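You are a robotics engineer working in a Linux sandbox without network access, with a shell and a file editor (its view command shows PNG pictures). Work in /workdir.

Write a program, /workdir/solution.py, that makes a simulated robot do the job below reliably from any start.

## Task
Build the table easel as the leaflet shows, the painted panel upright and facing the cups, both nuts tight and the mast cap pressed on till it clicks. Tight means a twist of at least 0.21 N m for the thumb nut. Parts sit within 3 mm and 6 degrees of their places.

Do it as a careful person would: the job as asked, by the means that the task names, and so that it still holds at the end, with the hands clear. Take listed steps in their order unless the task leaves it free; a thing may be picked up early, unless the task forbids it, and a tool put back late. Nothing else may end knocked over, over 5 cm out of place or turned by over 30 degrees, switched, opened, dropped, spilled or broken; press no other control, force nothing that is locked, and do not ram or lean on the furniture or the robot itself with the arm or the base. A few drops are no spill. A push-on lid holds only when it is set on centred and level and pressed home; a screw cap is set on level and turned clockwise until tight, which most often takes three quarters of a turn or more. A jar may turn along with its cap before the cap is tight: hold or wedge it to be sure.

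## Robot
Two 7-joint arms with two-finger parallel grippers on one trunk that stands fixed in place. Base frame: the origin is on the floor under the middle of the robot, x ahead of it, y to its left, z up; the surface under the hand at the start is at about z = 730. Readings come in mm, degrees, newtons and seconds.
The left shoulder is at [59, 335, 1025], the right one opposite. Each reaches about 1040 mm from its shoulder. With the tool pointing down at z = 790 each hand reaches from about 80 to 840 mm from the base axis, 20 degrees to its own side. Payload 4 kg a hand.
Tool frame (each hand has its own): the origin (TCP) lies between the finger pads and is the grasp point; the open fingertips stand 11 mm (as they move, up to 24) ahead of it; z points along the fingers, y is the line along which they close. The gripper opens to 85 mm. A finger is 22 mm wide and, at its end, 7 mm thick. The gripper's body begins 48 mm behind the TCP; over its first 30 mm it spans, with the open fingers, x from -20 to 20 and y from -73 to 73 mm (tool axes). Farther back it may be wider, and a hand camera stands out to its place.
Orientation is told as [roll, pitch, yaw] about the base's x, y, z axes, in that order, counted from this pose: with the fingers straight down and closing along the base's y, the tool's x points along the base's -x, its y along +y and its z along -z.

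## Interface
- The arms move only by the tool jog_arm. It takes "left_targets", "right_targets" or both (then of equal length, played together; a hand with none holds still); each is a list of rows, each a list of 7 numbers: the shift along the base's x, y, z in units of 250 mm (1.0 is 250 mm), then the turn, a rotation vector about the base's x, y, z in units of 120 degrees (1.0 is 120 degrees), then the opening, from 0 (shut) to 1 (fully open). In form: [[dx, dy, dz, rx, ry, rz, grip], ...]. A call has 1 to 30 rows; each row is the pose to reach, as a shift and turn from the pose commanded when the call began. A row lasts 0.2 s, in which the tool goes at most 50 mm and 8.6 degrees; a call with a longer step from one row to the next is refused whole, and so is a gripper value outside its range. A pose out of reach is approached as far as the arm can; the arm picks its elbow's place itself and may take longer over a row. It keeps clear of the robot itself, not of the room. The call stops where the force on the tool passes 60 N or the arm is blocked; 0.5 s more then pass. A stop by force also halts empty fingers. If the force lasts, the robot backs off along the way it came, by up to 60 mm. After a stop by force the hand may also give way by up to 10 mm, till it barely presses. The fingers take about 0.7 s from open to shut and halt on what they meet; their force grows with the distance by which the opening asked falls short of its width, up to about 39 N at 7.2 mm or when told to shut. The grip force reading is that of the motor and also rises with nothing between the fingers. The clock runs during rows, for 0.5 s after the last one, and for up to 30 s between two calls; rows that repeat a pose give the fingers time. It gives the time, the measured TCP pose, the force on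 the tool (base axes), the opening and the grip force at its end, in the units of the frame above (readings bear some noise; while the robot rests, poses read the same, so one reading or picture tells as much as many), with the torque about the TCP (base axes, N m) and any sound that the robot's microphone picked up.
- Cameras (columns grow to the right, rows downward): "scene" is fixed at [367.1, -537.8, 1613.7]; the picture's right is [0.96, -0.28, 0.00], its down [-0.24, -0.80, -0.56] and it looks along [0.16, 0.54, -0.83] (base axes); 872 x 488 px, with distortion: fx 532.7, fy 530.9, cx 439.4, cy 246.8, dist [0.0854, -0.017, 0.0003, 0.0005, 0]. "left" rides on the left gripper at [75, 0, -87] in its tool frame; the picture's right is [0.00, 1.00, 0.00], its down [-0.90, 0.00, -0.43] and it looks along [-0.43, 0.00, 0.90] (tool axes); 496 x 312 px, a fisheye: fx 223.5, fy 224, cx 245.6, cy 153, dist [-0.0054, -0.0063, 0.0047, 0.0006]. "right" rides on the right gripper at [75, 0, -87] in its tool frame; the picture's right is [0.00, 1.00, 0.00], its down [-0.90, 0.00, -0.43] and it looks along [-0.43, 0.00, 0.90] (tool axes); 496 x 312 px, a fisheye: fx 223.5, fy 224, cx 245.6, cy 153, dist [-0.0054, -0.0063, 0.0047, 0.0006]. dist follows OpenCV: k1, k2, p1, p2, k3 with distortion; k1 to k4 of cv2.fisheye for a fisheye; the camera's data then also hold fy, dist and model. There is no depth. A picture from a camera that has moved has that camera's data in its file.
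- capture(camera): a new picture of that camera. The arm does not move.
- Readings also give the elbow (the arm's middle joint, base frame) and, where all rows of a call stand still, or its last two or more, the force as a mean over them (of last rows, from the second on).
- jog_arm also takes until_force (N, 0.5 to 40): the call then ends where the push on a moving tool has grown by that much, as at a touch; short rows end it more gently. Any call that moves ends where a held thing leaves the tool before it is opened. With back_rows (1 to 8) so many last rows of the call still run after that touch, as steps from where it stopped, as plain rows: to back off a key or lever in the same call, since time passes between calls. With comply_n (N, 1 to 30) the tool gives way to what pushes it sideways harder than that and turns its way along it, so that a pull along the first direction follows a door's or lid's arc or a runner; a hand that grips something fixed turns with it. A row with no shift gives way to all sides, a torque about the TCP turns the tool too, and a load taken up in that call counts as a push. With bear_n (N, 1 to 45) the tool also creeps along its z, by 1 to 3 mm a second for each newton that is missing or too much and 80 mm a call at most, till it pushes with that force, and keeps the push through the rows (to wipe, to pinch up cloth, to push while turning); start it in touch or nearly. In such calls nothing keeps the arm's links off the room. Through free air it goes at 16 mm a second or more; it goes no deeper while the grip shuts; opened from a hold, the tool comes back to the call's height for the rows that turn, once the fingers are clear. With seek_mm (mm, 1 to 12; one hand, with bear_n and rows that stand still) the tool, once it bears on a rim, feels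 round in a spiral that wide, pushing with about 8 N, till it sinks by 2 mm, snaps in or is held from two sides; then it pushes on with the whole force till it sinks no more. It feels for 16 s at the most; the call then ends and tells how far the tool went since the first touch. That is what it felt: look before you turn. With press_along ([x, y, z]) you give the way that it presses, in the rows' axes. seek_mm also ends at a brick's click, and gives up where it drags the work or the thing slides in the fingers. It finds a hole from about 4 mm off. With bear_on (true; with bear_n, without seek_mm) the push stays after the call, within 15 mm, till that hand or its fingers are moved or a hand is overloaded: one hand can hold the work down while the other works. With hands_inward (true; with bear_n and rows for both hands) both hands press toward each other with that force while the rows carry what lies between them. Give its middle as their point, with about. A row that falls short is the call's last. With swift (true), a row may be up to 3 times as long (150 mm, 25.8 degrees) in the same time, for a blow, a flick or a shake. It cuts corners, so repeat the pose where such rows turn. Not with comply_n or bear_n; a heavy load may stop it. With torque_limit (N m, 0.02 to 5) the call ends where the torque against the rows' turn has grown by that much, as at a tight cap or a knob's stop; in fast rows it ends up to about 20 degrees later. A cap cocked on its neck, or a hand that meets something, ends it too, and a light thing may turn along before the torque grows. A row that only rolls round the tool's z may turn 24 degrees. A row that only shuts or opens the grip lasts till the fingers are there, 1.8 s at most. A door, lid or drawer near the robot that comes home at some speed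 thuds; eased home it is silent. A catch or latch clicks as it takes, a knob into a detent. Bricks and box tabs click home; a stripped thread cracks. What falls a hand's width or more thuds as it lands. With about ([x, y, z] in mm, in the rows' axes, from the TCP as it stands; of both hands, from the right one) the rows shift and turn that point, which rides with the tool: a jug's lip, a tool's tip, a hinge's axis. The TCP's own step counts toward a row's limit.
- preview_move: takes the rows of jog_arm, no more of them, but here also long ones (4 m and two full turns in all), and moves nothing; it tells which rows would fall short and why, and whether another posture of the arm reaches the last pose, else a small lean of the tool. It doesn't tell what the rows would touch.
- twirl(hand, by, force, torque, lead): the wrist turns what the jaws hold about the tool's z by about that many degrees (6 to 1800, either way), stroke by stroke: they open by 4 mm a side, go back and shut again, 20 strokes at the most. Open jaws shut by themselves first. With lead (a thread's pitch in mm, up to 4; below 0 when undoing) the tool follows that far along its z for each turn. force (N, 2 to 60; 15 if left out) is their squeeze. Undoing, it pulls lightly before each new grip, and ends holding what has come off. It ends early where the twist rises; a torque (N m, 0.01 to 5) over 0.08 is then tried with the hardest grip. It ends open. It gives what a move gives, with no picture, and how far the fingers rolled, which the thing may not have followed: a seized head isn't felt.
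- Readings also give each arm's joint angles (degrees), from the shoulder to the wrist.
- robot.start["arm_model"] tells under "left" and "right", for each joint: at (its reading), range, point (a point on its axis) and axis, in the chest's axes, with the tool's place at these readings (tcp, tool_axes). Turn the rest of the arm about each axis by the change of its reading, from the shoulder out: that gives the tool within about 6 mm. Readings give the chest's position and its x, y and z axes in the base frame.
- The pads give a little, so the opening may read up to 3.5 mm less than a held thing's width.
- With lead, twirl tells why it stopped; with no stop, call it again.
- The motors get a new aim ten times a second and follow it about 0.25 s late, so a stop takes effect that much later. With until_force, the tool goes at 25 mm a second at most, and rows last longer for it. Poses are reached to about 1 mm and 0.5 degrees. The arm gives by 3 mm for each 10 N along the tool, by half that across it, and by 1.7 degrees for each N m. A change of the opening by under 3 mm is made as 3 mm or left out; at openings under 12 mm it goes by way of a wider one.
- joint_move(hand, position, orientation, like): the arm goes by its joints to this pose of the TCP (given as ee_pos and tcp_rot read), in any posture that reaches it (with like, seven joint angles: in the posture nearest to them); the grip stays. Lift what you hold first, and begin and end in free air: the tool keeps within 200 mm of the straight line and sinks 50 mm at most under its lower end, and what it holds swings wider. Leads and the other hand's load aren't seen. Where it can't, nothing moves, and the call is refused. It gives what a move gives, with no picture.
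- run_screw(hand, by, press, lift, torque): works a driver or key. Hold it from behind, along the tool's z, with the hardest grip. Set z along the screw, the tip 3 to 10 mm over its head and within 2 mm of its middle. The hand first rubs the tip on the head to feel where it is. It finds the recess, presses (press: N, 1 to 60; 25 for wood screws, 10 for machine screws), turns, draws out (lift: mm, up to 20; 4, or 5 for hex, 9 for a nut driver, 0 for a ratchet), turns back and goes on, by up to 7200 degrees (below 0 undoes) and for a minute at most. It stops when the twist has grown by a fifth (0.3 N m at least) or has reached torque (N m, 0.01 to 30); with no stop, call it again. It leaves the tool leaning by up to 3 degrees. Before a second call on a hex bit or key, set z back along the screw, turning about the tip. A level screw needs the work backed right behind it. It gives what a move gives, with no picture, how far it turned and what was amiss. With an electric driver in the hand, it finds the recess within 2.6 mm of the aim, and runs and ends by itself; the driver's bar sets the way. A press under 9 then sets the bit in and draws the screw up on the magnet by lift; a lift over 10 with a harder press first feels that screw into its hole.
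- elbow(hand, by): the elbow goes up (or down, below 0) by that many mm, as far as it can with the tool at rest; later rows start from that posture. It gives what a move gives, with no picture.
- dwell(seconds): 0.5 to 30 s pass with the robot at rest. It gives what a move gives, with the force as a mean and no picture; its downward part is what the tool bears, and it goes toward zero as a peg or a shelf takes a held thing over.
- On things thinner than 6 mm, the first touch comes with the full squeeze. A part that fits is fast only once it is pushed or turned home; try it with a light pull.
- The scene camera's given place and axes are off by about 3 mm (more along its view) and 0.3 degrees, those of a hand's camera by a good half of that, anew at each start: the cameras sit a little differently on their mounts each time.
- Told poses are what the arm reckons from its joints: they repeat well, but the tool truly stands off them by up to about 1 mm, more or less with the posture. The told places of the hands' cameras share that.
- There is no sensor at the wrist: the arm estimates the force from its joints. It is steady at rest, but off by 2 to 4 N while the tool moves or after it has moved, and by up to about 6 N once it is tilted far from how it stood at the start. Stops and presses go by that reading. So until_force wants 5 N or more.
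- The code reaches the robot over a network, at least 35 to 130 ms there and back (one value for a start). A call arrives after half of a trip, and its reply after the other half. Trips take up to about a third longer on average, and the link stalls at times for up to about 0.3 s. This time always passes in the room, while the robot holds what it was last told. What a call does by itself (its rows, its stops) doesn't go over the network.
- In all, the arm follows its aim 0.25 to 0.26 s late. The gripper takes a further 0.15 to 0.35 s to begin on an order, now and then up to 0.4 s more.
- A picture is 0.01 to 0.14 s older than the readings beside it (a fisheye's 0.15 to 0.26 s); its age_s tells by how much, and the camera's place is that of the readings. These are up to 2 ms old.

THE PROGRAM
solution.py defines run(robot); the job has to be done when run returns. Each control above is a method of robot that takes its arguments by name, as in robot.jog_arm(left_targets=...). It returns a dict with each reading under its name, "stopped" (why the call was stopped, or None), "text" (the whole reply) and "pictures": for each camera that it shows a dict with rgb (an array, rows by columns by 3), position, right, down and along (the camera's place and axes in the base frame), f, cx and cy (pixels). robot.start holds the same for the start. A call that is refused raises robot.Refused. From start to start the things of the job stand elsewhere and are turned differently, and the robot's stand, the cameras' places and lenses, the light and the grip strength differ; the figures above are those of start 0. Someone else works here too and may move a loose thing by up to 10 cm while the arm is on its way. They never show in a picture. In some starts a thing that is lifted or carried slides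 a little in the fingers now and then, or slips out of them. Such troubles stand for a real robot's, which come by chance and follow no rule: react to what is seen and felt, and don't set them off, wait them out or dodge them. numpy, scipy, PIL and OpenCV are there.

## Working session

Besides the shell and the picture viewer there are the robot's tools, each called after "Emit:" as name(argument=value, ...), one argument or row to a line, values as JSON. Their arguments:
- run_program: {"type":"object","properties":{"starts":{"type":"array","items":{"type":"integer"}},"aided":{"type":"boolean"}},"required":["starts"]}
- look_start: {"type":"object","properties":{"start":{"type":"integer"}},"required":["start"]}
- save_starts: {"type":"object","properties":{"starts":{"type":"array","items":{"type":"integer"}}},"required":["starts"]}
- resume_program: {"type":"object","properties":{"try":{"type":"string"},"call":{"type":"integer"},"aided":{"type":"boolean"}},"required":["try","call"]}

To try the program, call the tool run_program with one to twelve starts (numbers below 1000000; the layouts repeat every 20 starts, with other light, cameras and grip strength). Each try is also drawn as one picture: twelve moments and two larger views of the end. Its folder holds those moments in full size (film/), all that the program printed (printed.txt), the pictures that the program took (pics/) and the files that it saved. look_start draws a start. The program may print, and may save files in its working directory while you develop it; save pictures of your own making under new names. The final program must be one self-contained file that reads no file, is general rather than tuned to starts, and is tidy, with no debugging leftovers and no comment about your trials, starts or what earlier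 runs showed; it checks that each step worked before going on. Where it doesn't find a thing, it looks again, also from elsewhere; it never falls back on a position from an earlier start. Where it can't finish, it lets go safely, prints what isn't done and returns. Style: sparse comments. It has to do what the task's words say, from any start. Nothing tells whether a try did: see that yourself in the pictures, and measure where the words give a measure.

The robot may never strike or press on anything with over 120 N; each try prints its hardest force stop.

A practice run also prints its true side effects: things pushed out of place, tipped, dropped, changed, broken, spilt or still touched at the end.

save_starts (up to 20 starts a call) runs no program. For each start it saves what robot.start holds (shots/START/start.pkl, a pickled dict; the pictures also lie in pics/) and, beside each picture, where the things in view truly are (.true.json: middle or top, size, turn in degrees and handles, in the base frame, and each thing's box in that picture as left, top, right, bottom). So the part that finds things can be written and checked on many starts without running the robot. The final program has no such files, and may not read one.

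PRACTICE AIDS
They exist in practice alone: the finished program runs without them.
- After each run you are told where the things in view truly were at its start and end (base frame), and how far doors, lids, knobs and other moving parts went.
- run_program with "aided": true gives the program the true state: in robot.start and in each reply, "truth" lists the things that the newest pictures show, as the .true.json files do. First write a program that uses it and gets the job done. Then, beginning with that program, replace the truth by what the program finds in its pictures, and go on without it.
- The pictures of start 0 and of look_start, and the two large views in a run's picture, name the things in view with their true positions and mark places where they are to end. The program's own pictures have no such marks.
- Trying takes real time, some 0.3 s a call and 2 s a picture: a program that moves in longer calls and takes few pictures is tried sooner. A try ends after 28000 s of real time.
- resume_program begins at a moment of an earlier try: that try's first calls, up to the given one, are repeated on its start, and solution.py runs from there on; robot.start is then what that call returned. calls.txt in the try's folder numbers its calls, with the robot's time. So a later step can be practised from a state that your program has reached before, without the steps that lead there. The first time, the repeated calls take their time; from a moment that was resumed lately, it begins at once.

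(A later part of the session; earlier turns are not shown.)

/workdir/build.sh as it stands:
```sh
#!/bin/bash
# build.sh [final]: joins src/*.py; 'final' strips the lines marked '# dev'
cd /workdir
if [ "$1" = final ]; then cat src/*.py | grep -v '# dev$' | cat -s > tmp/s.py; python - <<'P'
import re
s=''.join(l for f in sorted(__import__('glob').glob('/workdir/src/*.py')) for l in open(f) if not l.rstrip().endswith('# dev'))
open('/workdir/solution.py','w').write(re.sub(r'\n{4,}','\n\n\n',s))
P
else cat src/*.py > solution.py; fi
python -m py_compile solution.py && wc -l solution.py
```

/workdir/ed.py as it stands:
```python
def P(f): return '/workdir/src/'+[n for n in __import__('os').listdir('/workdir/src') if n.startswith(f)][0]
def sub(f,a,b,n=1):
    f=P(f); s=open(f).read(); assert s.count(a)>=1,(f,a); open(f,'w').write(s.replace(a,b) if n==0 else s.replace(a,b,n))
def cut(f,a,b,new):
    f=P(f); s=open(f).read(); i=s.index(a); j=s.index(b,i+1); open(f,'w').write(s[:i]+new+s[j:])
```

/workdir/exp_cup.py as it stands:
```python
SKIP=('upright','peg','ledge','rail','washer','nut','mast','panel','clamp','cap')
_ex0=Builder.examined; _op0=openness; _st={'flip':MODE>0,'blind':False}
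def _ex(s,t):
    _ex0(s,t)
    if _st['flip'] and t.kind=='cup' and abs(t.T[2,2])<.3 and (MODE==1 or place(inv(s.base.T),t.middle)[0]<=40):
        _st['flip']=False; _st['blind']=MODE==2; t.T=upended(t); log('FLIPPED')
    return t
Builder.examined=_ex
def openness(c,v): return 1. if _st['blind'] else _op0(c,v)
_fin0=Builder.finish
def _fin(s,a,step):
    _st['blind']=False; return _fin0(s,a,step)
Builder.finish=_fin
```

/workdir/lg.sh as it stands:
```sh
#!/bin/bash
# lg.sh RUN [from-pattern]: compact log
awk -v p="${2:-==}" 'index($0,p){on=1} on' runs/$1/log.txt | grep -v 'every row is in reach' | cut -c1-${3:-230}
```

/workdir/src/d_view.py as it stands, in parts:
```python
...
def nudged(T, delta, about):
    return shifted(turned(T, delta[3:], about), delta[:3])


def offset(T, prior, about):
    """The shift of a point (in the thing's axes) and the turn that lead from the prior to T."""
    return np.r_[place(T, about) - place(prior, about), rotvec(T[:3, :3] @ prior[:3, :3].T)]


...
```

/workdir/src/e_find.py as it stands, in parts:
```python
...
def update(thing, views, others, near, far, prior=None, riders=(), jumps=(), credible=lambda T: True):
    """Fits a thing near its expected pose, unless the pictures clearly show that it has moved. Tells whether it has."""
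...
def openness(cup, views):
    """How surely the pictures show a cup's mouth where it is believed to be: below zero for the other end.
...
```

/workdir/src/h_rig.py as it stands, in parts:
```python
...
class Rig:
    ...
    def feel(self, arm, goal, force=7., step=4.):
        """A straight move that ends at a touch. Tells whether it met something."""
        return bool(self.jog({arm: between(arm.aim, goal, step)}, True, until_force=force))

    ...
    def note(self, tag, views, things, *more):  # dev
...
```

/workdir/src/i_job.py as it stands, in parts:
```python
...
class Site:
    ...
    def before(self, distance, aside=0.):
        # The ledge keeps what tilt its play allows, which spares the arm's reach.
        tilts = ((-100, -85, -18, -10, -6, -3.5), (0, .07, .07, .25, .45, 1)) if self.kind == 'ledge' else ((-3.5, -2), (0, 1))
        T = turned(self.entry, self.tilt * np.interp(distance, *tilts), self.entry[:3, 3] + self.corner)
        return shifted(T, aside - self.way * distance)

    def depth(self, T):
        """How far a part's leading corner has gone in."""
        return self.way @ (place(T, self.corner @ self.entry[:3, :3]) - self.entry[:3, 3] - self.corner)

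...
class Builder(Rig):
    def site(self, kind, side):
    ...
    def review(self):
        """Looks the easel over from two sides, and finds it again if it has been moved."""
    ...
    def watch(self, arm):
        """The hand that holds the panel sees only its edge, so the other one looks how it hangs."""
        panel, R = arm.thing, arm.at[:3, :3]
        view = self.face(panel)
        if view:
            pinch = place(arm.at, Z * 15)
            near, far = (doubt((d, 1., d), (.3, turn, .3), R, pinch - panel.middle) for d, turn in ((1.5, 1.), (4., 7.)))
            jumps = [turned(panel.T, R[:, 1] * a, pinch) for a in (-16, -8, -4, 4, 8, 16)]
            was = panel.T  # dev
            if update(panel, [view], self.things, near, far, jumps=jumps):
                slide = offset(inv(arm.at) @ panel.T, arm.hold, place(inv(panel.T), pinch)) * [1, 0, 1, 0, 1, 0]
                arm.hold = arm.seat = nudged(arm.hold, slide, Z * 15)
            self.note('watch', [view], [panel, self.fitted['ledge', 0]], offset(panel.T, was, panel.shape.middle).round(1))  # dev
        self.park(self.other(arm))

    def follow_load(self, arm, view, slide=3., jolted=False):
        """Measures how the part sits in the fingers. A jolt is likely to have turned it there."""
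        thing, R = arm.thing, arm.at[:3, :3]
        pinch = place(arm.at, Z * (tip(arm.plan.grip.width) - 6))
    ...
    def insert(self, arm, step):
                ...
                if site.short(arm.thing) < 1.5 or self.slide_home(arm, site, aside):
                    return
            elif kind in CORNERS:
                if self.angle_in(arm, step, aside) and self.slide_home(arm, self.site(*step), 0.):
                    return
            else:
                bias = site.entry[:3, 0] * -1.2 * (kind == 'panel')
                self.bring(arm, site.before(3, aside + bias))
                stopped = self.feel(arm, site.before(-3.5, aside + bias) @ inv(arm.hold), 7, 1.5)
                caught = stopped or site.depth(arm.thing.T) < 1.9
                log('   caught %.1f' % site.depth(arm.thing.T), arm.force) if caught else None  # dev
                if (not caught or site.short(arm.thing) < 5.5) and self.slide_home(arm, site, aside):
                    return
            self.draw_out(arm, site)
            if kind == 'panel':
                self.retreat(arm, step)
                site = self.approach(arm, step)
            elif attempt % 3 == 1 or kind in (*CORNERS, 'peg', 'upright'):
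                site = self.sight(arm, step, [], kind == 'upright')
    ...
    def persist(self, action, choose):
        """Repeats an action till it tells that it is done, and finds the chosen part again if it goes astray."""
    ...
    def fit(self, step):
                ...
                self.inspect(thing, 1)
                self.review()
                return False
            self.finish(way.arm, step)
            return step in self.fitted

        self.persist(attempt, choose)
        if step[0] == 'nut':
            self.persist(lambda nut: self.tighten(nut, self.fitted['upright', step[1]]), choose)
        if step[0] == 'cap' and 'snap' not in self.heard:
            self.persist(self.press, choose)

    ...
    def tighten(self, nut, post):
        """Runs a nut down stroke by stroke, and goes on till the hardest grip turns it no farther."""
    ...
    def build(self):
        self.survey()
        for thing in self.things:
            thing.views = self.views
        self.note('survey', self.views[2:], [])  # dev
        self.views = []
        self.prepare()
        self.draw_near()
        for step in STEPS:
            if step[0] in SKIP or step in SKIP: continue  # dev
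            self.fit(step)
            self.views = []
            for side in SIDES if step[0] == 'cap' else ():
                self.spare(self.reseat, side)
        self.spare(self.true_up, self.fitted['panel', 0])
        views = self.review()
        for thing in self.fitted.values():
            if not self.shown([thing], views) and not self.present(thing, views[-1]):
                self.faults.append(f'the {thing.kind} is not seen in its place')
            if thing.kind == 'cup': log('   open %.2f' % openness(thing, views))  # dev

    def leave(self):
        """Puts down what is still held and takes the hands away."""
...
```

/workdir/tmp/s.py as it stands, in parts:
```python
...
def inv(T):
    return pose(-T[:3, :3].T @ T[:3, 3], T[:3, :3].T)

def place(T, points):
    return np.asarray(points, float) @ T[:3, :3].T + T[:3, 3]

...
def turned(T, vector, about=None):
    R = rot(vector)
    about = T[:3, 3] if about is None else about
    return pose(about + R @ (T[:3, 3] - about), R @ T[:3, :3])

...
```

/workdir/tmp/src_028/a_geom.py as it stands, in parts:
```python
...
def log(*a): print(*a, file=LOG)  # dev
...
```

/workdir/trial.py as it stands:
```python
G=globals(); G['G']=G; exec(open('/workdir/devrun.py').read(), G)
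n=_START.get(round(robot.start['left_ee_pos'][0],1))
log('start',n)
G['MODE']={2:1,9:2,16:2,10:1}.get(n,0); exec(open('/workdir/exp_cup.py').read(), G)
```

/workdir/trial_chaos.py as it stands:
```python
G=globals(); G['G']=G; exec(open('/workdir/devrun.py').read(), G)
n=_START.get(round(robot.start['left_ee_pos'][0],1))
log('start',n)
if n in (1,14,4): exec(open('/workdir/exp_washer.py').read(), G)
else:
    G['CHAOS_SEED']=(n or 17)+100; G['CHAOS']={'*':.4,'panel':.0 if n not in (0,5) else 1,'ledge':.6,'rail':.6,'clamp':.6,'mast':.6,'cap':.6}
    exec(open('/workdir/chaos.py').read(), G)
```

```bash
cd /workdir && cp -r src tmp/src_029 && python - <<'P'
from ed import *
cut('i',"""            jumps = [turned(panel.T, R[:, 1] * a, pinch) for a in (-16, -8, -4, 4, 8, 16)]
            was = panel.T  # dev""","""            self.note('watch'""","""            was = panel.T  # dev
            for _ in range(3):
                jumps = [turned(panel.T, R[:, 1] * a, pinch) for a in (-16, -8, -4, 4, 8, 16)]
                moved = update(panel, [view], self.things, near, far, jumps=jumps)
                slide = offset(inv(arm.at) @ panel.T, arm.hold, place(inv(panel.T), pinch)) * [1, 0, 1, 0, 1, 0]
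                if not moved and abs(slide[4]) < 1:
                    break
                arm.hold = arm.seat = nudged(arm.hold, slide, Z * 15)
                panel.T = arm.at @ arm.hold
""")
sub('i',"""                stopped = self.feel(arm, site.before(-3.5, aside + bias) @ inv(arm.hold), 7, 1.5)
                caught = stopped or site.depth(arm.thing.T) < 1.9
""","""                goal = site.before(-3.5, aside + bias) @ inv(arm.hold)
                stopped = self.feel(arm, goal, 7, 1.5)
                if stopped and site.depth(arm.thing.T) < -2:
                    stopped = self.feel(arm, goal, 7, 1.5)
                caught = stopped or site.depth(arm.thing.T) < 1.9
""")
sub('i',"""            self.persist(lambda nut: self.tighten(nut, self.fitted['upright', step[1]]), choose)
""","""            self.persist(lambda nut: self.tighten(nut, self.fitted['upright', step[1]]), choose)
            self.review()
""")
sub('i',"""            if thing.kind == 'cup': log('   open %.2f' % openness(thing, views))  # dev

    def leave""","""            elif thing.kind == 'cup' and openness(thing, views) < -.4:
                self.faults.append('a cup stands upside down')
            if thing.kind == 'cup': log('   open %.2f' % openness(thing, views))  # dev

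    def leave""")
P
./build.sh; head -3 trial_chaos.py > trial.py; cat devrun.py | cut -c1-220; grep -n "def vantage" -A42 src/h_rig.py; grep -n "def unwind" -A22 src/h_rig.py
```

```text
2745 solution.py
# exec'd at the beginning of run() in dev builds: state dumps, tracebacks
import pickle as _pk, traceback as _tb, time as _tm, resource as _rs
_START={485.8:0,510.0:1,478.2:2,537.3:3,444.1:4,489.9:5,482.6:6,493.1:7,509.9:8,453.8:9,454.6:10,449.4:11,433.2:12,487.6:13,523.0:14,486.1:15,501.3:16,517.5:18,483.2:19}
def _dump(b,tag):
    st=dict(t=b.reply['t'],things=[(t.kind,t.T,t.checked,t.fallen) for t in b.things],fitted={k:b.things.index(t) for k,t in b.fitted.items() if t in b.things},
        arms=[(a.aim,a.grip,a.mount.error,a.mount.grey,a.mount.patch) for a in b.arms],shots=getattr(b,'shots',-1))
    with open('states.pkl','ab') as f: _pk.dump((tag,st),f)
def _load(b,path,tag):
    with open(path,'rb') as f:
        while True:
            k,st=_pk.load(f)
            if k==tag: break
    b.things=[]
    for kind,T,c,fa in st['things']:
        t=Thing(kind,T); t.checked,t.fallen=c,fa; b.things.append(t)
    b.fitted={k:b.things[i] for k,i in st['fitted'].items()}; b.mat,b.base=b.things[:2]
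    for a,(aim,g,e,grey,patch) in zip(b.arms,st['arms']): a.aim,a.grip,a.mount.error,a.mount.grey,a.mount.patch=aim,g,e,grey,patch
    b.shots=st['shots']
_fit0=Builder.fit
def _fit(s,step):
    _dump(s,step); log('== %s t=%.1f cpu=%.0f mem=%d'%(step,s.reply['t'],_tm.process_time(),_rs.getrusage(0).ru_maxrss/1024)); return _fit0(s,step)
Builder.fit=_fit
_build0=Builder.build
def _build(s):
    try: return _build0(s)
    except Failed: raise
    except Exception: log(_tb.format_exc()); raise Failed('crash')
Builder.build=_build
186:    def vantage(self, target, distance, unlike=(), side=np.zeros(3)):
187-        """Takes a picture of a point from a clear spot toward a side, unlike the given views. None if there is no such spot."""
188-        leans = [np.zeros(3)] + [n * a for a in (20, 40, 55) for n in circle(10)]
189-        turns = [rot(lean) @ rot(Z * yaw) @ DOWN for lean in leans for yaw in range(0, 360, 30)]
190-        sight = rot(Y * -12) @ Z
191-        tools = np.array([pose(target - R @ (EYE + sight * distance), R) for R in turns])
192-        eyes = target - tools[:, :3, :3] @ sight * distance
193-        alike = sum(20 * ramp(unit(eyes - target) @ unit(v.T[:3, 3] - target), .75, .97) for v in unlike)
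194-        alike -= 60 * unit(eyes - target) @ side
195-        others = [t for t in self.things if not t.shape.solids.distance(place(inv(t.T), [target])).min() < 8]
196-        points, spots = target + np.vstack([circle(6) * 15, Z * 5]), []
197-        for thing in (t for t in others if t.kind != 'mat'):
198-            points = points[thing.shape.solids.distance(place(inv(thing.T), points)).min(1) > 2]
199-        for arm in (a for a in self.arms if not a.thing):
200-            away = np.array([np.dot(gap(arm.aim, T), (.01, .04)) for T in tools])
201-            spots += [(cost, arm, T, eye) for cost, T, eye in zip(strain(arm, tools) + away + alike, tools, eyes) if cost < np.inf]
202-        tries, rooms = 12, {arm: self.room(arm if self.other(arm).thing else None) for arm in self.arms}
203-        for _, arm, tool, eye in sorted(spots, key=lambda s: s[0]):
204-            if not any(t.shape.hides(place(inv(t.T), eye), place(inv(t.T), points)).sum() > 1 for t in others if t.kind != 'mat'):
205-                if rooms[arm].admits(self.balls(arm), [tool], 25):
206-                    self.use(arm)
207-                    if self.travel(arm, tool):
208-                        return self.look(arm)
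209-                    tries -= 1
210-                    if not tries:
211-                        break
212-
213-    # ------------------------------------------------------------ taking stock
214-
215-    def find_mat(self):
216-        self.views = [View(self.robot.start['pictures'][a.name], a.at, a.opening, a.mount) for a in self.arms]
217-        for x in (400, 500, None):
218-            self.mat = landmark(Chart(self.views, (150, 950), (-650, 750), [], 5.), 'mat', [], np.arange(-8, 9, 2.))
219-            if self.mat:
220-                self.things.append(self.mat)
221-                return
222-            if x:
223-                self.jog({a: between(a.aim, pose([x, 230 * a.side, 1120], DOWN)) for a in self.arms})
224-                for arm in self.arms:
225-                    self.look(arm)
226-        raise Failed('the mat was not found')
227-
228-    def chart(self, views, cell=3., back=330, others=None):
156:    def unwind(self):
157-        """Rests an arm whose elbow or wrist has drifted into an awkward posture."""
158-        for arm in self.arms:
159-            if not arm.at_ease(arm.route(arm.q, arm.aim, arm.rest, self.balls(arm), self.room(arm))[1]):
160-                self.park(arm)
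161-
162-    def other(self, arm):
163-        return self.arms[arm is self.arms[0]]
164-
165-    def use(self, arm):
166-        if not self.other(arm).thing:
167-            self.park(self.other(arm))
168-
169-    def look(self, arm):
170-        reply = self.robot.capture(camera=arm.name)
171-        picture = reply['pictures'][arm.name]
172-        # The hand's pose and the camera's are two noisy readings of the same thing.
173-        arm.lenses.append(inv(arm.at) @ camera_pose(picture))
174-        lens = squared(np.mean(arm.lenses, 0))
175-        arm.at = squared((arm.at + camera_pose(picture) @ inv(lens)) / 2)
176-        if arm.thing:
177-            arm.thing.T = arm.at @ arm.hold
178-        view = View(picture, arm.at, arm.opening, arm.mount)
```

```bash
cd /workdir && python - <<'P'
from ed import *
sub('i',"""choose)
            self.review()
""","""choose)
            # The last twist turns the whole easel a little.
            with contextlib.suppress(Blocked):
                self.review()
""")
P
./build.sh; cat trial.py; grep -n "class Blocked" -B6 -A3 src/*.py | cut -d- -f3-
```

```text
2747 solution.py
G=globals(); G['G']=G; exec(open('/workdir/devrun.py').read(), G)
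n=_START.get(round(robot.start['left_ee_pos'][0],1))
log('start',n)


class Lost(Failed):
    """A thing is nowhere to be seen."""


src/h_rig.py:17:class Blocked(Failed):
    """An arm was held up on its way."""
```

Emit:
run_program(
  starts=[92,93,94,95,96,97,98,99,100,101,102,103],
)

```text
start 92: the program ran to its end; ended at 1225 s after 681 calls; force stops 0; side effects: none; picture: runs/030_start92/film.png
truly, at the start (base frame, mm): easel upright middle [502.0, 240.0, 752.0], turned -90.0 degrees; thick washer middle [365.0, -135.0, 752.0], turned -90.0 degrees; white water cup middle [480.0, -338.0, 759.0], turned 59.0 degrees; easel upright middle [502.0, 296.0, 752.0], turned -90.0 degrees; thick washer middle [365.0, -185.0, 752.0], turned -90.0 degrees; white water cup middle [654.0, -212.0, 759.0], turned -149.0 degrees; dark peg middle [453.0, -125.0, 750.0], turned -90.0 degrees; dark peg middle [453.0, -177.0, 750.0], turned -90.0 degrees; dark peg middle [437.0, -229.0, 750.0], turned -90.0 degrees; grooved ledge middle [325.0, 79.0, 757.0], turned 80.0 degrees; easel cross rail middle [490.0, 360.0, 753.0], turned 0.0 degrees; short mast middle [412.0, 427.0, 749.0], turned -90.0 degrees; painted panel middle [599.0, -245.0, 817.0], turned -90.0 degrees; panel clamp middle [518.0, 427.0, 753.0], turned -90.0 degrees; thumb nut middle [418.0, -52.0, 749.0], turned -5.0 degrees; thumb nut middle [501.0, -234.0, 749.0], turned 148.0 degrees
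truly, at the end (base frame, mm): easel upright middle [563.0, -34.0, 850.0], turned -97.0 degrees; thick washer middle [564.0, -34.0, 938.0], turned -75.0 degrees; white water cup middle [495.0, 99.0, 777.0], turned 84.0 degrees; white water cup middle [490.0, 28.0, 777.0], turned -131.0 degrees; dark peg middle [578.0, 55.0, 927.0], turned -97.0 degrees; grooved ledge middle [564.0, 57.0, 818.0], turned -95.0 degrees; easel cross rail middle [571.0, 55.0, 925.0], turned -95.0 degrees; short mast middle [572.0, 56.0, 958.0], turned -95.0 degrees; painted panel middle [548.0, 56.0, 888.0], turned -95.0 degrees; panel clamp middle [560.0, 57.0, 964.0], turned -95.0 degrees; thumb nut middle [563.0, -34.0, 947.0], turned -19.0 degrees; thumb nut middle [580.0, 145.0, 947.0], turned 166.0 degrees; mast cap middle [574.0, 57.0, 1003.0], turned -102.0 degrees

start 93: the program ran to its end; ended at 1125 s after 626 calls; force stops 0; side effects: none; picture: runs/030_start93/film.png
truly, at the start (base frame, mm): easel upright middle [602.0, 290.0, 752.0], turned -90.0 degrees; thick washer middle [465.0, -85.0, 752.0], turned -90.0 degrees; white water cup middle [570.0, -321.0, 759.0], turned 31.0 degrees; easel upright middle [602.0, 346.0, 752.0], turned -90.0 degrees; thick washer middle [465.0, -135.0, 752.0], turned -90.0 degrees; white water cup middle [688.0, -85.0, 759.0], turned 178.0 degrees; dark peg middle [553.0, -75.0, 750.0], turned -90.0 degrees; dark peg middle [553.0, -127.0, 750.0], turned -90.0 degrees; dark peg middle [537.0, -179.0, 750.0], turned -90.0 degrees; grooved ledge middle [480.0, 139.0, 757.0], turned 97.0 degrees; easel cross rail middle [658.0, 432.0, 753.0], turned 4.0 degrees; short mast middle [512.0, 477.0, 749.0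], turned -90.0 degrees; painted panel middle [698.0, -195.0, 817.0], turned -90.0 degrees; panel clamp middle [706.0, 536.0, 744.0], turned 176.0 degrees; thumb nut middle [507.0, -311.0, 749.0], turned 72.0 degrees; thumb nut middle [428.0, -267.0, 749.0], turned 116.0 degrees
truly, at the end (base frame, mm): easel upright middle [660.0, 15.0, 850.0], turned -92.0 degrees; white water cup middle [580.0, 141.0, 777.0], turned 61.0 degrees; easel upright middle [660.0, 195.0, 850.0], turned -93.0 degrees; thick washer middle [660.0, 195.0, 938.0], turned -79.0 degrees; white water cup middle [580.0, 69.0, 777.0], turned -166.0 degrees; grooved ledge middle [653.0, 105.0, 818.0], turned -90.0 degrees; easel cross rail middle [659.0, 106.0, 925.0], turned -90.0 degrees; short mast middle [660.0, 106.0, 958.0], turned -90.0 degrees; painted panel middle [636.0, 106.0, 888.0], turned -90.0 degrees; panel clamp middle [647.0, 106.0, 964.0], turned -90.0 degrees; thumb nut middle [660.0, 195.0, 947.0], turned 157.0 degrees; mast cap middle [660.0, 106.0, 1003.0], turned 108.0 degrees

start 94: the program ran to its end; ended at 1288 s after 704 calls; force stops 0; side effects: none; picture: runs/030_start94/film.png
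truly, at the start (base frame, mm): easel upright middle [652.0, 190.0, 752.0], turned -90.0 degrees; thick washer middle [515.0, -185.0, 752.0], turned -90.0 degrees; white water cup middle [608.0, -441.0, 753.0], turned 86.0 degrees; easel upright middle [652.0, 246.0, 752.0], turned -90.0 degrees; thick washer middle [515.0, -235.0, 752.0], turned -90.0 degrees; white water cup middle [842.0, -274.0, 747.0], turned 164.0 degrees; dark peg middle [603.0, -175.0, 750.0], turned -90.0 degrees; dark peg middle [603.0, -227.0, 750.0], turned -90.0 degrees; dark peg middle [587.0, -279.0, 750.0], turned -90.0 degrees; grooved ledge middle [485.0, 17.0, 757.0], turned -92.0 degrees; easel cross rail middle [544.0, 339.0, 753.0], turned 179.0 degrees; short mast middle [562.0, 377.0, 749.0], turned -90.0 degrees; painted panel middle [748.0, -295.0, 817.0], turned -90.0 degrees; panel clamp middle [761.0, 448.0, 743.0], turned -11.0 degrees; thumb nut middle [690.0, -270.0, 749.0], turned 146.0 degrees; thumb nut middle [466.0, -432.0, 740.0], turned 106.0 degrees
truly, at the end (base frame, mm): easel upright middle [675.0, -85.0, 850.0], turned -92.0 degrees; thick washer middle [675.0, -84.0, 938.0], turned -93.0 degrees; white water cup middle [594.0, 41.0, 777.0], turned 131.0 degrees; easel upright middle [674.0, 96.0, 850.0], turned -92.0 degrees; thick washer middle [674.0, 96.0, 938.0], turned -84.0 degrees; white water cup middle [595.0, -31.0, 777.0], turned -178.0 degrees; dark peg middle [680.0, 6.0, 927.0], turned -92.0 degrees; grooved ledge middle [667.0, 6.0, 818.0], turned -90.0 degrees; easel cross rail middle [675.0, 6.0, 925.0], turned 91.0 degrees; short mast middle [676.0, 6.0, 958.0], turned -89.0 degrees; painted panel middle [652.0, 4.0, 888.0],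 turned -90.0 degrees; panel clamp middle [663.0, 6.0, 964.0], turned -90.0 degrees; thumb nut middle [675.0, -85.0, 947.0], turned 139.0 degrees; thumb nut middle [674.0, 96.0, 947.0], turned -117.0 degrees; mast cap middle [677.0, 7.0, 1003.0], turned -8.0 degrees

start 95: the program ran to its end; ended at 1096 s after 625 calls; force stops 0; side effects: none; picture: runs/030_start95/film.png
truly, at the start (base frame, mm): easel upright middle [552.0, 240.0, 752.0], turned -90.0 degrees; thick washer middle [415.0, -135.0, 752.0], turned -90.0 degrees; white water cup middle [524.0, -357.0, 759.0], turned 96.0 degrees; easel upright middle [552.0, 296.0, 752.0], turned -90.0 degrees; thick washer middle [415.0, -185.0, 752.0], turned -90.0 degrees; white water cup middle [606.0, -277.0, 759.0], turned -83.0 degrees; dark peg middle [503.0, -125.0, 750.0], turned -90.0 degrees; dark peg middle [503.0, -177.0, 750.0], turned -90.0 degrees; dark peg middle [487.0, -229.0, 750.0], turned -90.0 degrees; grooved ledge middle [425.0, 91.0, 757.0], turned -74.0 degrees; easel cross rail middle [540.0, 360.0, 753.0], turned 0.0 degrees; short mast middle [462.0, 427.0, 749.0], turned -90.0 degrees; painted panel middle [649.0, -245.0, 817.0], turned -90.0 degrees; panel clamp middle [549.0, 499.0, 745.0], turned 94.0 degrees; thumb nut middle [366.0, -357.0, 742.0], turned -107.0 degrees; thumb nut middle [457.0, -340.0, 749.0], turned 25.0 degrees
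truly, at the end (base frame, mm): easel upright middle [610.0, -35.0, 850.0], turned -92.0 degrees; thick washer middle [610.0, -35.0, 938.0], turned -81.0 degrees; white water cup middle [531.0, 91.0, 777.0], turned 125.0 degrees; easel upright middle [611.0, 144.0, 850.0], turned -91.0 degrees; white water cup middle [531.0, 19.0, 777.0], turned -68.0 degrees; dark peg middle [617.0, 55.0, 927.0], turned -92.0 degrees; grooved ledge middle [603.0, 55.0, 818.0], turned -90.0 degrees; easel cross rail middle [610.0, 55.0, 925.0], turned -90.0 degrees; short mast middle [611.0, 55.0, 958.0], turned -90.0 degrees; painted panel middle [588.0, 56.0, 888.0], turned -90.0 degrees; panel clamp middle [599.0, 56.0, 964.0], turned -90.0 degrees; thumb nut middle [611.0, 144.0, 947.0], turned 146.0 degrees; thumb nut middle [610.0, -35.0, 947.0], turned 22.0 degrees; mast cap middle [613.0, 56.0, 1003.0], turned -134.0 degrees

start 96: the program ran to its end; ended at 1369 s after 744 calls; force stops 0; side effects: none; picture: runs/030_start96/film.png
truly, at the start (base frame, mm): easel upright middle [652.0, 290.0, 752.0], turned -90.0 degrees; thick washer middle [515.0, -85.0, 752.0], turned -90.0 degrees; white water cup middle [569.0, -315.0, 759.0], turned 161.0 degrees; easel upright middle [652.0, 346.0, 752.0], turned -90.0 degrees; thick washer middle [515.0, -135.0, 752.0], turned -90.0 degrees; white water cup middle [845.0, -66.0, 749.0], turned -87.0 degrees; dark peg middle [603.0, -75.0, 750.0], turned -90.0 degrees; dark peg middle [603.0, -127.0, 750.0], turned -90.0 degrees; dark peg middle [587.0, -179.0, 750.0], turned -90.0 degrees; grooved ledge middle [498.0, 121.0, 757.0], turned -70.0 degrees; easel cross rail middle [640.0, 410.0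, 753.0], turned 0.0 degrees; short mast middle [562.0, 477.0, 749.0], turned -90.0 degrees; painted panel middle [749.0, -195.0, 817.0], turned -90.0 degrees; panel clamp middle [686.0, 491.0, 753.0], turned 83.0 degrees; thumb nut middle [500.0, -179.0, 749.0], turned 31.0 degrees; thumb nut middle [659.0, -238.0, 749.0], turned 131.0 degrees
truly, at the end (base frame, mm): easel upright middle [693.0, 15.0, 850.0], turned -92.0 degrees; white water cup middle [613.0, 141.0, 777.0], turned 177.0 degrees; easel upright middle [693.0, 195.0, 850.0], turned -93.0 degrees; thick washer middle [693.0, 195.0, 938.0], turned -85.0 degrees; white water cup middle [613.0, 69.0, 777.0], turned -50.0 degrees; dark peg middle [699.0, 105.0, 927.0], turned -89.0 degrees; grooved ledge middle [686.0, 105.0, 818.0], turned -90.0 degrees; easel cross rail middle [693.0, 106.0, 925.0], turned -90.0 degrees; short mast middle [693.0, 106.0, 958.0], turned -90.0 degrees; painted panel middle [670.0, 105.0, 888.0], turned -90.0 degrees; panel clamp middle [681.0, 105.0, 965.0], turned -90.0 degrees; thumb nut middle [693.0, 195.0, 947.0], turned 53.0 degrees; thumb nut middle [693.0, 15.0, 947.0], turned 140.0 degrees; mast cap middle [694.0, 106.0, 1003.0], turned -131.0 degrees

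start 97: the program ran to its end; ended at 1145 s after 631 calls; force stops 0; side effects: none; picture: runs/030_start97/film.png
truly, at the start (base frame, mm): easel upright middle [602.0, 290.0, 752.0], turned -90.0 degrees; thick washer middle [465.0, -85.0, 752.0], turned -90.0 degrees; white water cup middle [523.0, -246.0, 759.0], turned -15.0 degrees; easel upright middle [602.0, 346.0, 752.0], turned -90.0 degrees; thick washer middle [465.0, -135.0, 752.0], turned -90.0 degrees; white water cup middle [776.0, -224.0, 747.0], turned 142.0 degrees; dark peg middle [553.0, -75.0, 750.0], turned -90.0 degrees; dark peg middle [553.0, -127.0, 750.0], turned -90.0 degrees; dark peg middle [537.0, -179.0, 750.0], turned -90.0 degrees; grooved ledge middle [475.0, 105.0, 757.0], turned -90.0 degrees; easel cross rail middle [590.0, 410.0, 753.0], turned 0.0 degrees; short mast middle [512.0, 477.0, 749.0], turned -90.0 degrees; painted panel middle [698.0, -195.0, 817.0], turned -90.0 degrees; panel clamp middle [437.0, 533.0, 744.0], turned -96.0 degrees; thumb nut middle [454.0, -315.0, 749.0], turned -164.0 degrees; thumb nut middle [636.0, -142.0, 749.0], turned -121.0 degrees
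truly, at the end (base frame, mm): easel upright middle [660.0, 15.0, 850.0], turned -92.0 degrees; white water cup middle [581.0, 69.0, 777.0], turned 0.0 degrees; easel upright middle [661.0, 195.0, 850.0], turned -93.0 degrees; thick washer middle [660.0, 195.0, 938.0], turned -99.0 degrees; white water cup middle [580.0, 141.0, 777.0], turned 168.0 degrees; grooved ledge middle [653.0, 105.0, 818.0], turned -90.0 degrees; easel cross rail middle [660.0, 104.0, 925.0], turned -90.0 degrees; short mast middle [660.0, 104.0, 958.0], turned -90.0 degrees; painted panel middle [637.0, 105.0, 888.0], turned -90.0 degrees; panel clamp middle [648.0, 105.0, 965.0], turned -90.0 degrees; thumb nut middle [661.0, 195.0, 947.0], turned -177.0 degrees; thumb nut middle [660.0, 15.0, 947.0], turned -142.0 degrees; mast cap middle [661.0, 104.0, 1003.0], turned 153.0 degrees

start 98: the program ran to its end; ended at 1234 s after 667 calls; force stops 0; side effects: none; picture: runs/030_start98/film.png
truly, at the start (base frame, mm): easel upright middle [552.0, 290.0, 752.0], turned -90.0 degrees; thick washer middle [415.0, -85.0, 752.0], turned -90.0 degrees; white water cup middle [392.0, -306.0, 759.0], turned 121.0 degrees; easel upright middle [552.0, 346.0, 752.0], turned -90.0 degrees; thick washer middle [415.0, -135.0, 752.0], turned -90.0 degrees; white water cup middle [726.0, -149.0, 747.0], turned 36.0 degrees; dark peg middle [503.0, -75.0, 750.0], turned -90.0 degrees; dark peg middle [503.0, -127.0, 750.0], turned -90.0 degrees; dark peg middle [487.0, -179.0, 750.0], turned -90.0 degrees; grooved ledge middle [425.0, 105.0, 757.0], turned -90.0 degrees; easel cross rail middle [565.0, 407.0, 753.0], turned 9.0 degrees; short mast middle [462.0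, 477.0, 749.0], turned -90.0 degrees; painted panel middle [648.0, -195.0, 817.0], turned -90.0 degrees; panel clamp middle [404.0, 375.0, 749.0], turned 76.0 degrees; thumb nut middle [366.0, -117.0, 742.0], turned -17.0 degrees; thumb nut middle [568.0, -221.0, 749.0], turned 94.0 degrees
truly, at the end (base frame, mm): easel upright middle [610.0, 15.0, 850.0], turned -92.0 degrees; white water cup middle [530.0, 69.0, 777.0], turned 135.0 degrees; easel upright middle [610.0, 195.0, 850.0], turned -93.0 degrees; thick washer middle [610.0, 195.0, 938.0], turned -85.0 degrees; white water cup middle [530.0, 141.0, 777.0], turned 66.0 degrees; dark peg middle [616.0, 105.0, 927.0], turned -90.0 degrees; grooved ledge middle [603.0, 105.0, 818.0], turned -90.0 degrees; easel cross rail middle [610.0, 104.0, 925.0], turned -89.0 degrees; short mast middle [611.0, 104.0, 958.0], turned -89.0 degrees; painted panel middle [587.0, 106.0, 888.0], turned -90.0 degrees; panel clamp middle [599.0, 104.0, 964.0], turned -89.0 degrees; thumb nut middle [610.0, 195.0, 947.0], turned -32.0 degrees; thumb nut middle [610.0, 15.0, 947.0], turned 102.0 degrees

start 99: the program ran to its end; ended at 1179 s after 664 calls; force stops 0; side effects: none; picture: runs/030_start99/film.png
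truly, at the start (base frame, mm): easel upright middle [502.0, 340.0, 752.0], turned -90.0 degrees; thick washer middle [365.0, -35.0, 752.0], turned -90.0 degrees; white water cup middle [401.0, -260.0, 759.0], turned -88.0 degrees; easel upright middle [502.0, 396.0, 752.0], turned -90.0 degrees; thick washer middle [365.0, -85.0, 752.0], turned -90.0 degrees; white water cup middle [649.0, -12.0, 759.0], turned 177.0 degrees; dark peg middle [453.0, -25.0, 750.0], turned -90.0 degrees; dark peg middle [453.0, -77.0, 750.0], turned -90.0 degrees; dark peg middle [437.0, -129.0, 750.0], turned -90.0 degrees; grooved ledge middle [318.0, 146.0, 756.0], turned 81.0 degrees; easel cross rail middle [438.0, 458.0, 753.0], turned 2.0 degrees; short mast middle [412.0, 527.0, 749.0], turned -90.0 degrees; painted panel middle [598.0, -145.0, 817.0], turned -90.0 degrees; panel clamp middle [630.0, 574.0, 749.0], turned -50.0 degrees; thumb nut middle [536.0, -211.0, 749.0], turned 10.0 degrees; thumb nut middle [502.0, -287.0, 744.0], turned 180.0 degrees
truly, at the end (base frame, mm): easel upright middle [561.0, 65.0, 850.0], turned -92.0 degrees; thick washer middle [560.0, 65.0, 938.0], turned -99.0 degrees; white water cup middle [480.0, 190.0, 777.0], turned -75.0 degrees; easel upright middle [560.0, 245.0, 850.0], turned -92.0 degrees; white water cup middle [481.0, 119.0, 777.0], turned 174.0 degrees; dark peg middle [565.0, 154.0, 927.0], turned -90.0 degrees; grooved ledge middle [553.0, 155.0, 818.0], turned -90.0 degrees; easel cross rail middle [560.0, 155.0, 925.0], turned -90.0 degrees; short mast middle [560.0, 154.0, 958.0], turned -90.0 degrees; painted panel middle [537.0, 155.0, 888.0], turned -90.0 degrees; panel clamp middle [548.0, 154.0, 964.0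], turned -90.0 degrees; thumb nut middle [561.0, 65.0, 947.0], turned 15.0 degrees; thumb nut middle [560.0, 245.0, 947.0], turned -142.0 degrees; mast cap middle [561.0, 154.0, 1003.0], turned 60.0 degrees

start 100: the program ran to its end; ended at 1201 s after 645 calls; force stops 0; side effects: none; picture: runs/030_start100/film.png
truly, at the start (base frame, mm): easel upright middle [602.0, 240.0, 752.0], turned -90.0 degrees; thick washer middle [465.0, -135.0, 752.0], turned -90.0 degrees; white water cup middle [576.0, -297.0, 759.0], turned 78.0 degrees; easel upright middle [602.0, 296.0, 752.0], turned -90.0 degrees; thick washer middle [465.0, -185.0, 752.0], turned -90.0 degrees; white water cup middle [789.0, -235.0, 747.0], turned -93.0 degrees; dark peg middle [553.0, -125.0, 750.0], turned -90.0 degrees; dark peg middle [553.0, -177.0, 750.0], turned -90.0 degrees; dark peg middle [537.0, -229.0, 750.0], turned -90.0 degrees; grooved ledge middle [474.0, 84.0, 757.0], turned -78.0 degrees; easel cross rail middle [590.0, 360.0, 753.0], turned 0.0 degrees; short mast middle [512.0, 427.0, 749.0], turned -90.0 degrees; painted panel middle [699.0, -245.0, 817.0], turned -90.0 degrees; panel clamp middle [618.0, 427.0, 753.0], turned -90.0 degrees; thumb nut middle [415.0, -255.0, 740.0], turned -131.0 degrees; thumb nut middle [510.0, -333.0, 749.0], turned 132.0 degrees
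truly, at the end (base frame, mm): easel upright middle [660.0, -35.0, 850.0], turned -92.0 degrees; thick washer middle [660.0, -35.0, 938.0], turned -97.0 degrees; white water cup middle [581.0, 19.0, 777.0], turned 92.0 degrees; easel upright middle [661.0, 145.0, 850.0], turned -93.0 degrees; thick washer middle [661.0, 145.0, 938.0], turned -84.0 degrees; white water cup middle [581.0, 91.0, 777.0], turned -63.0 degrees; dark peg middle [666.0, 55.0, 927.0], turned -92.0 degrees; grooved ledge middle [654.0, 55.0, 818.0], turned -90.0 degrees; easel cross rail middle [661.0, 55.0, 925.0], turned -90.0 degrees; short mast middle [661.0, 55.0, 958.0], turned -90.0 degrees; painted panel middle [637.0, 56.0, 888.0], turned -90.0 degrees; panel clamp middle [648.0, 55.0, 965.0], turned -90.0 degrees; thumb nut middle [661.0, 145.0, 947.0], turned -150.0 degrees; thumb nut middle [660.0, -35.0, 947.0], turned 135.0 degrees; mast cap middle [661.0, 55.0, 1003.0], turned -36.0 degrees

start 101: the program ran to its end; ended at 1094 s after 613 calls; force stops 0; side effects: none; picture: runs/030_start101/film.png
truly, at the start (base frame, mm): easel upright middle [552.0, 240.0, 752.0], turned -90.0 degrees; thick washer middle [415.0, -135.0, 752.0], turned -90.0 degrees; white water cup middle [559.0, -340.0, 759.0], turned 136.0 degrees; easel upright middle [552.0, 296.0, 752.0], turned -90.0 degrees; thick washer middle [415.0, -185.0, 752.0], turned -90.0 degrees; white water cup middle [651.0, -141.0, 759.0], turned 17.0 degrees; dark peg middle [503.0, -125.0, 750.0], turned -90.0 degrees; dark peg middle [503.0, -177.0, 750.0], turned -90.0 degrees; dark peg middle [487.0, -229.0, 750.0], turned -90.0 degrees; grooved ledge middle [425.0, 55.0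, 757.0], turned -90.0 degrees; easel cross rail middle [540.0, 360.0, 753.0], turned 0.0 degrees; short mast middle [462.0, 427.0, 749.0], turned -90.0 degrees; painted panel middle [648.0, -245.0, 817.0], turned -90.0 degrees; panel clamp middle [612.0, 495.0, 746.0], turned 111.0 degrees; thumb nut middle [454.0, -384.0, 742.0], turned -116.0 degrees; thumb nut middle [505.0, -270.0, 749.0], turned -13.0 degrees
truly, at the end (base frame, mm): easel upright middle [611.0, -35.0, 850.0], turned -92.0 degrees; thick washer middle [611.0, -35.0, 938.0], turned -80.0 degrees; white water cup middle [531.0, 91.0, 777.0], turned 166.0 degrees; easel upright middle [611.0, 145.0, 850.0], turned -93.0 degrees; thick washer middle [611.0, 145.0, 938.0], turned -82.0 degrees; white water cup middle [531.0, 18.0, 777.0], turned 32.0 degrees; dark peg middle [617.0, 55.0, 927.0], turned -92.0 degrees; grooved ledge middle [604.0, 55.0, 818.0], turned -90.0 degrees; easel cross rail middle [611.0, 55.0, 925.0], turned -90.0 degrees; short mast middle [612.0, 55.0, 958.0], turned -90.0 degrees; painted panel middle [588.0, 54.0, 888.0], turned -90.0 degrees; panel clamp middle [600.0, 56.0, 964.0], turned -90.0 degrees; thumb nut middle [611.0, 145.0, 947.0], turned -18.0 degrees; thumb nut middle [611.0, -35.0, 947.0], turned -11.0 degrees; mast cap middle [613.0, 55.0, 1003.0], turned -106.0 degrees

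start 102: the program ran to its end; ended at 1247 s after 705 calls; force stops 0; side effects: none; picture: runs/030_start102/film.png
truly, at the start (base frame, mm): easel upright middle [552.0, 340.0, 752.0], turned -90.0 degrees; thick washer middle [415.0, -35.0, 752.0], turned -90.0 degrees; white water cup middle [443.0, -240.0, 759.0], turned -175.0 degrees; easel upright middle [552.0, 396.0, 752.0], turned -90.0 degrees; thick washer middle [415.0, -85.0, 752.0], turned -90.0 degrees; white water cup middle [745.0, 255.0, 749.0], turned -94.0 degrees; dark peg middle [503.0, -25.0, 750.0], turned -90.0 degrees; dark peg middle [503.0, -77.0, 750.0], turned -90.0 degrees; dark peg middle [487.0, -129.0, 750.0], turned -90.0 degrees; grooved ledge middle [425.0, 155.0, 757.0], turned -90.0 degrees; easel cross rail middle [466.0, 600.0, 746.0], turned 0.0 degrees; short mast middle [462.0, 527.0, 749.0], turned -90.0 degrees; painted panel middle [648.0, -145.0, 817.0], turned -90.0 degrees; panel clamp middle [557.0, 497.0, 753.0], turned -38.0 degrees; thumb nut middle [547.0, -150.0, 749.0], turned 75.0 degrees; thumb nut middle [384.0, -209.0, 749.0], turned 111.0 degrees
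truly, at the end (base frame, mm): easel upright middle [611.0, 66.0, 850.0], turned -92.0 degrees; white water cup middle [531.0, 119.0, 777.0], turned -161.0 degrees; easel upright middle [610.0, 246.0, 850.0], turned -92.0 degrees; white water cup middle [530.0, 191.0, 777.0], turned -112.0 degrees; dark peg middle [615.0, 155.0, 927.0], turned -89.0 degrees; grooved ledge middle [603.0, 156.0, 818.0], turned -90.0 degrees; easel cross rail middle [610.0, 155.0, 925.0], turned -89.0 degrees; short mast middle [611.0, 155.0, 958.0], turned -90.0 degrees; painted panel middle [587.0, 156.0, 888.0], turned -90.0 degrees; panel clamp middle [599.0, 155.0, 964.0], turned -90.0 degrees; thumb nut middle [611.0, 66.0, 947.0], turned 69.0 degrees; thumb nut middle [610.0, 246.0, 947.0], turned 124.0 degrees; mast cap middle [612.0, 155.0, 1003.0], turned -121.0 degrees

start 103: the program ran to its end; ended at 1345 s after 728 calls; force stops 0; side effects: none; picture: runs/030_start103/film.png
truly, at the start (base frame, mm): easel upright middle [502.0, 340.0, 752.0], turned -90.0 degrees; thick washer middle [365.0, -35.0, 752.0], turned -90.0 degrees; white water cup middle [471.0, -177.0, 759.0], turned 151.0 degrees; easel upright middle [502.0, 396.0, 752.0], turned -90.0 degrees; thick washer middle [365.0, -85.0, 752.0], turned -90.0 degrees; white water cup middle [545.0, -133.0, 759.0], turned 110.0 degrees; dark peg middle [453.0, -25.0, 750.0], turned -90.0 degrees; dark peg middle [453.0, -77.0, 750.0], turned -90.0 degrees; dark peg middle [437.0, -129.0, 750.0], turned -90.0 degrees; grooved ledge middle [375.0, 155.0, 757.0], turned -90.0 degrees; easel cross rail middle [490.0, 460.0, 753.0], turned 0.0 degrees; short mast middle [412.0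, 527.0, 749.0], turned -90.0 degrees; painted panel middle [598.0, -145.0, 817.0], turned -90.0 degrees; panel clamp middle [556.0, 603.0, 743.0], turned 11.0 degrees; thumb nut middle [506.0, -236.0, 749.0], turned 113.0 degrees; thumb nut middle [326.0, -106.0, 749.0], turned 88.0 degrees
truly, at the end (base frame, mm): easel upright middle [624.0, 278.0, 850.0], turned -34.0 degrees; thick washer middle [624.0, 278.0, 938.0], turned -42.0 degrees; white water cup middle [475.0, 277.0, 777.0], turned -166.0 degrees; easel upright middle [472.0, 373.0, 850.0], turned -34.0 degrees; white water cup middle [536.0, 239.0, 777.0], turned 139.0 degrees; dark peg middle [622.0, 276.0, 799.0], turned -33.0 degrees; dark peg middle [735.0, 367.0, 737.0], turned -166.0 degrees; grooved ledge middle [544.0, 320.0, 818.0], turned -32.0 degrees; easel cross rail middle [548.0, 325.0, 925.0], turned -32.0 degrees; short mast middle [548.0, 326.0, 958.0], turned -32.0 degrees; painted panel middle [536.0, 306.0, 888.0], turned -32.0 degrees; panel clamp middle [542.0, 315.0, 964.0], turned -32.0 degrees; thumb nut middle [472.0, 373.0, 947.0], turned -157.0 degrees; thumb nut middle [624.0, 278.0, 947.0], turned 129.0 degrees; mast cap middle [549.0, 327.0, 1003.0], turned -46.0 degrees; easel base middle [529.0, 296.0, 755.0], turned -32.0 degrees
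Not done: the left arm was held up
```

```bash
cd /workdir; bash lg.sh 030_start103 "plan ('cap" 200 | head -70
```

```text
plan ('cap', 0) left w21 [0. 0. 7.] c13.5 (z[-0.   0.5 -0.9] x[-0.   0.9  0.5] s448) (z[ 0.2 -0.8 -0.5] x[-0.1  0.5 -0.9] s455) [35 35]
1077 take #[115] cap m0.71 [-0.9 -0.3  0.  -0.  -0.   0.3]
   grip 21.5 21 [0.15 0.01 0.13 0.02 0.1  0.1 ] [0.15 0.11 0.13]
   slip? 0.47 0.62 [ 0.   0.3 -0.2 -1.6 -0.5  0. ]
   moved cap 67 85 124 0 [ 0.   0.3 -0.2 -1.6 -0.5  0. ]
1088 sight #[117] cap m0.77 mast m0.63 hold [ 0.1  0.1  0.2 -0.  -1.7  0. ] site [ 0.2 -0.1 -0.1 -0.3  0.5  0.1]
1090 sight #[118] cap m0.74 mast m0.73 hold [-0.   0.1 -0.  -0.  -0.   0. ] site [-0.1  0.3 -0.  -0.2 -0.1  0.1]
   home False left 1.4 off [-0.2 -0.5  0. ] [ 0.8 -0.1  4. ] [0.46 0.28 0.27]
   heard snap
   pushed 0.27090223633710897 [ 0.7 -0.1 12.4]
1099 done #[119] cap m0.64 [ 0.  -0.1  0.1 -0.   0.   0.2]
   STOP out of reach ["left hand out of reach, approached as far as the arm can: row 2 (row 2: the arm would meet the robot's body; short by 24.0 mm and 0.0 degrees)"]
   STOP out of reach ["left hand out of reach, approached as far as the arm can: row 1 (row 1: the arm would meet the robot's body; short by 40.0 mm and 0.0 degrees)"]
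   heard thud, thud
   unwound left [ -85.  -66. -134.  119.   87.   22. -175.] [-44.  20. -30.  75.  10.  87. 136.] 16.4s (0.7280109889281237, 0.17325543476293281)
   shown base 334 1485
== ('cup', -1) t=1153.3 cpu=180 mem=179
1166 inspect #[122] cup m0.82
plan ('cup', -1) right w38 [ 0.  0. 18.] c7.3 (z[ 0.1  0.1 -1. ] x[-0.9 -0.5 -0.1] s488) (z[ 0.1  0.1 -1. ] x[-0.7 -0.7 -0.1] s583) [52 47]
1170 take #[123] cup m0.76 [ 0.4  0.1  0.   0.2 -0.1  0. ]
   grip 37.2 38 [ 0.07 -0.26  0.2   0.01  0.37 -0.18] [ 0.07 -0.26  0.2 ]
   open 1.75
   shown base 88 886
1184 no easel #[125] base m0.00
misfit
1188 stage #[126] cup m0.44
1195 inspect #[127] cup m0.84
   shown base 206 1710
base 0.62 [529.74 296.95 754.87]
1204 review #[128, 129] base m0.78 upright m0.45 upright m0.45 peg m0.00 peg m0.01 ledge m0.70 rail m0.46 washer m0.00 washer m0.00 nut m0.25 nut m0.00 mast m0.04 peg m0.00 panel m0.51 clamp m0.41 cap
plan ('cup', -1) left w38 [ 0.  0. 18.] c7.3 (z[ 0.1 -0.  -1. ] x[-1.   0.3 -0.1] s643) (z[ 0.1  0.  -1. ] x[-1.  -0.2 -0.1] s455) [52 47]
1211 take #[130] cup m0.74 [-1.3  0.9 -0.2 -0.  -0.1 -0. ]
   grip 37.5 38 [ 0.29 -0.04 -0.03 -0.05  0.14 -0.15] [ 0.29 -0.04 -0.23]
   open 1.84
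1224 sight #[132] cup m0.57 base m0.79 hold [-0.4 -0.1 -0.1 -0.1 -0.6  0. ] site [-0.7 -0.2 -0.1  0.   0.   0.2]
1225 sight #[133] cup m0.59 base m0.76 hold [ 0.  -0.  -0.   0.   0.1 -0. ] site [-0.   0.1  0.1  0.   0.  -0. ]
   cup False left 0.1 [0.6 1.  0.9]
1234 done #[134] cup m0.69 [-0.  -0.6 -0.   0.1  0.  -0.1]
   open 1.00
== ('cup', 1) t=1233.7 cpu=188 mem=182
   unwound left [ -5.  20. -27.  75.  13.  81. 145.] [-44.  20. -29.  75.   9.  87. 136.] 2.5s (0.41231056256172194, 0.14142134726121763)
1245 inspect #[135] cup m0.80
plan ('cup', 1) left w38 [ 0.  0. 18.] c7.3 (z[ 0.1 -0.1 -1. ] x[-0.9  0.5 -0.1] s621) (z[ 0.1  0.  -1. ] x[-1.  -0.2 -0.1] s388) [52 47]
1253 take #[136] cup m0.72 [ 0.6 -0.1  0.  -0.  -0.1  0. ]
   grip 37.2 38 [ 0.38 -0.34 -0.24 -0.11  0.1  -0.13] [ 0.38 -0.34 -0.44]
   open 1.83
1267 sight #[138] cup m0.64 base m0.77 hold [ 0.  -0.   0.3 -0.  -0.9 -0. ] site [ 0.1  0.3  0.   0.  -0.   0.1]
1268 sight #[139] cup m0.70 base m0.77 hold [ 0.1  0.   0.  -0.   0.2  0. ] site [ 0.1  0.2  0.   0.  -0.   0.1]
   cup False left 0.0 [1.2 3.2 1. ]
1277 done #[140] cup m0.76 [-0.4 -0.5 -0.1  0.1 -0.  -0. ]
   open 1.00
   unwound left [-30.  14. -51.  86.  15.  79. 145.] [-43.  20. -29.  75.   9.  88. 136.] 2.4s (0.648074069840758, 0.10000000000019954)
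   miss [-0.68 -1.23  0.    0.08  0.02  0.06]
1290 faced #[141] panel m0.83 ledge m0.70 [ 0.6  -1.92  0.64]
   nudged left 4.0 [ 2.3  0.4 -0.4] [0.18 0.26 0.1 ]
1322 faced #[143] panel m0.80 ledge m0.70 [-0.58 -0.97  0.58]
1334 review #[144, 145] base m0.55 upright m0.00 upright m0.33 peg m0.00 peg m0.24 ledge m0.55 rail m0.65 washer m0.01 washer m0.45 nut m0.55 nut m0.67 mast m0.41 peg m0.00 panel m0.68 clamp m0.44 cap
   shown washer 3 9
   shown peg 16 57
   open 2.00
   open 2.00
END 1344.7 ['the left arm was held up']
```

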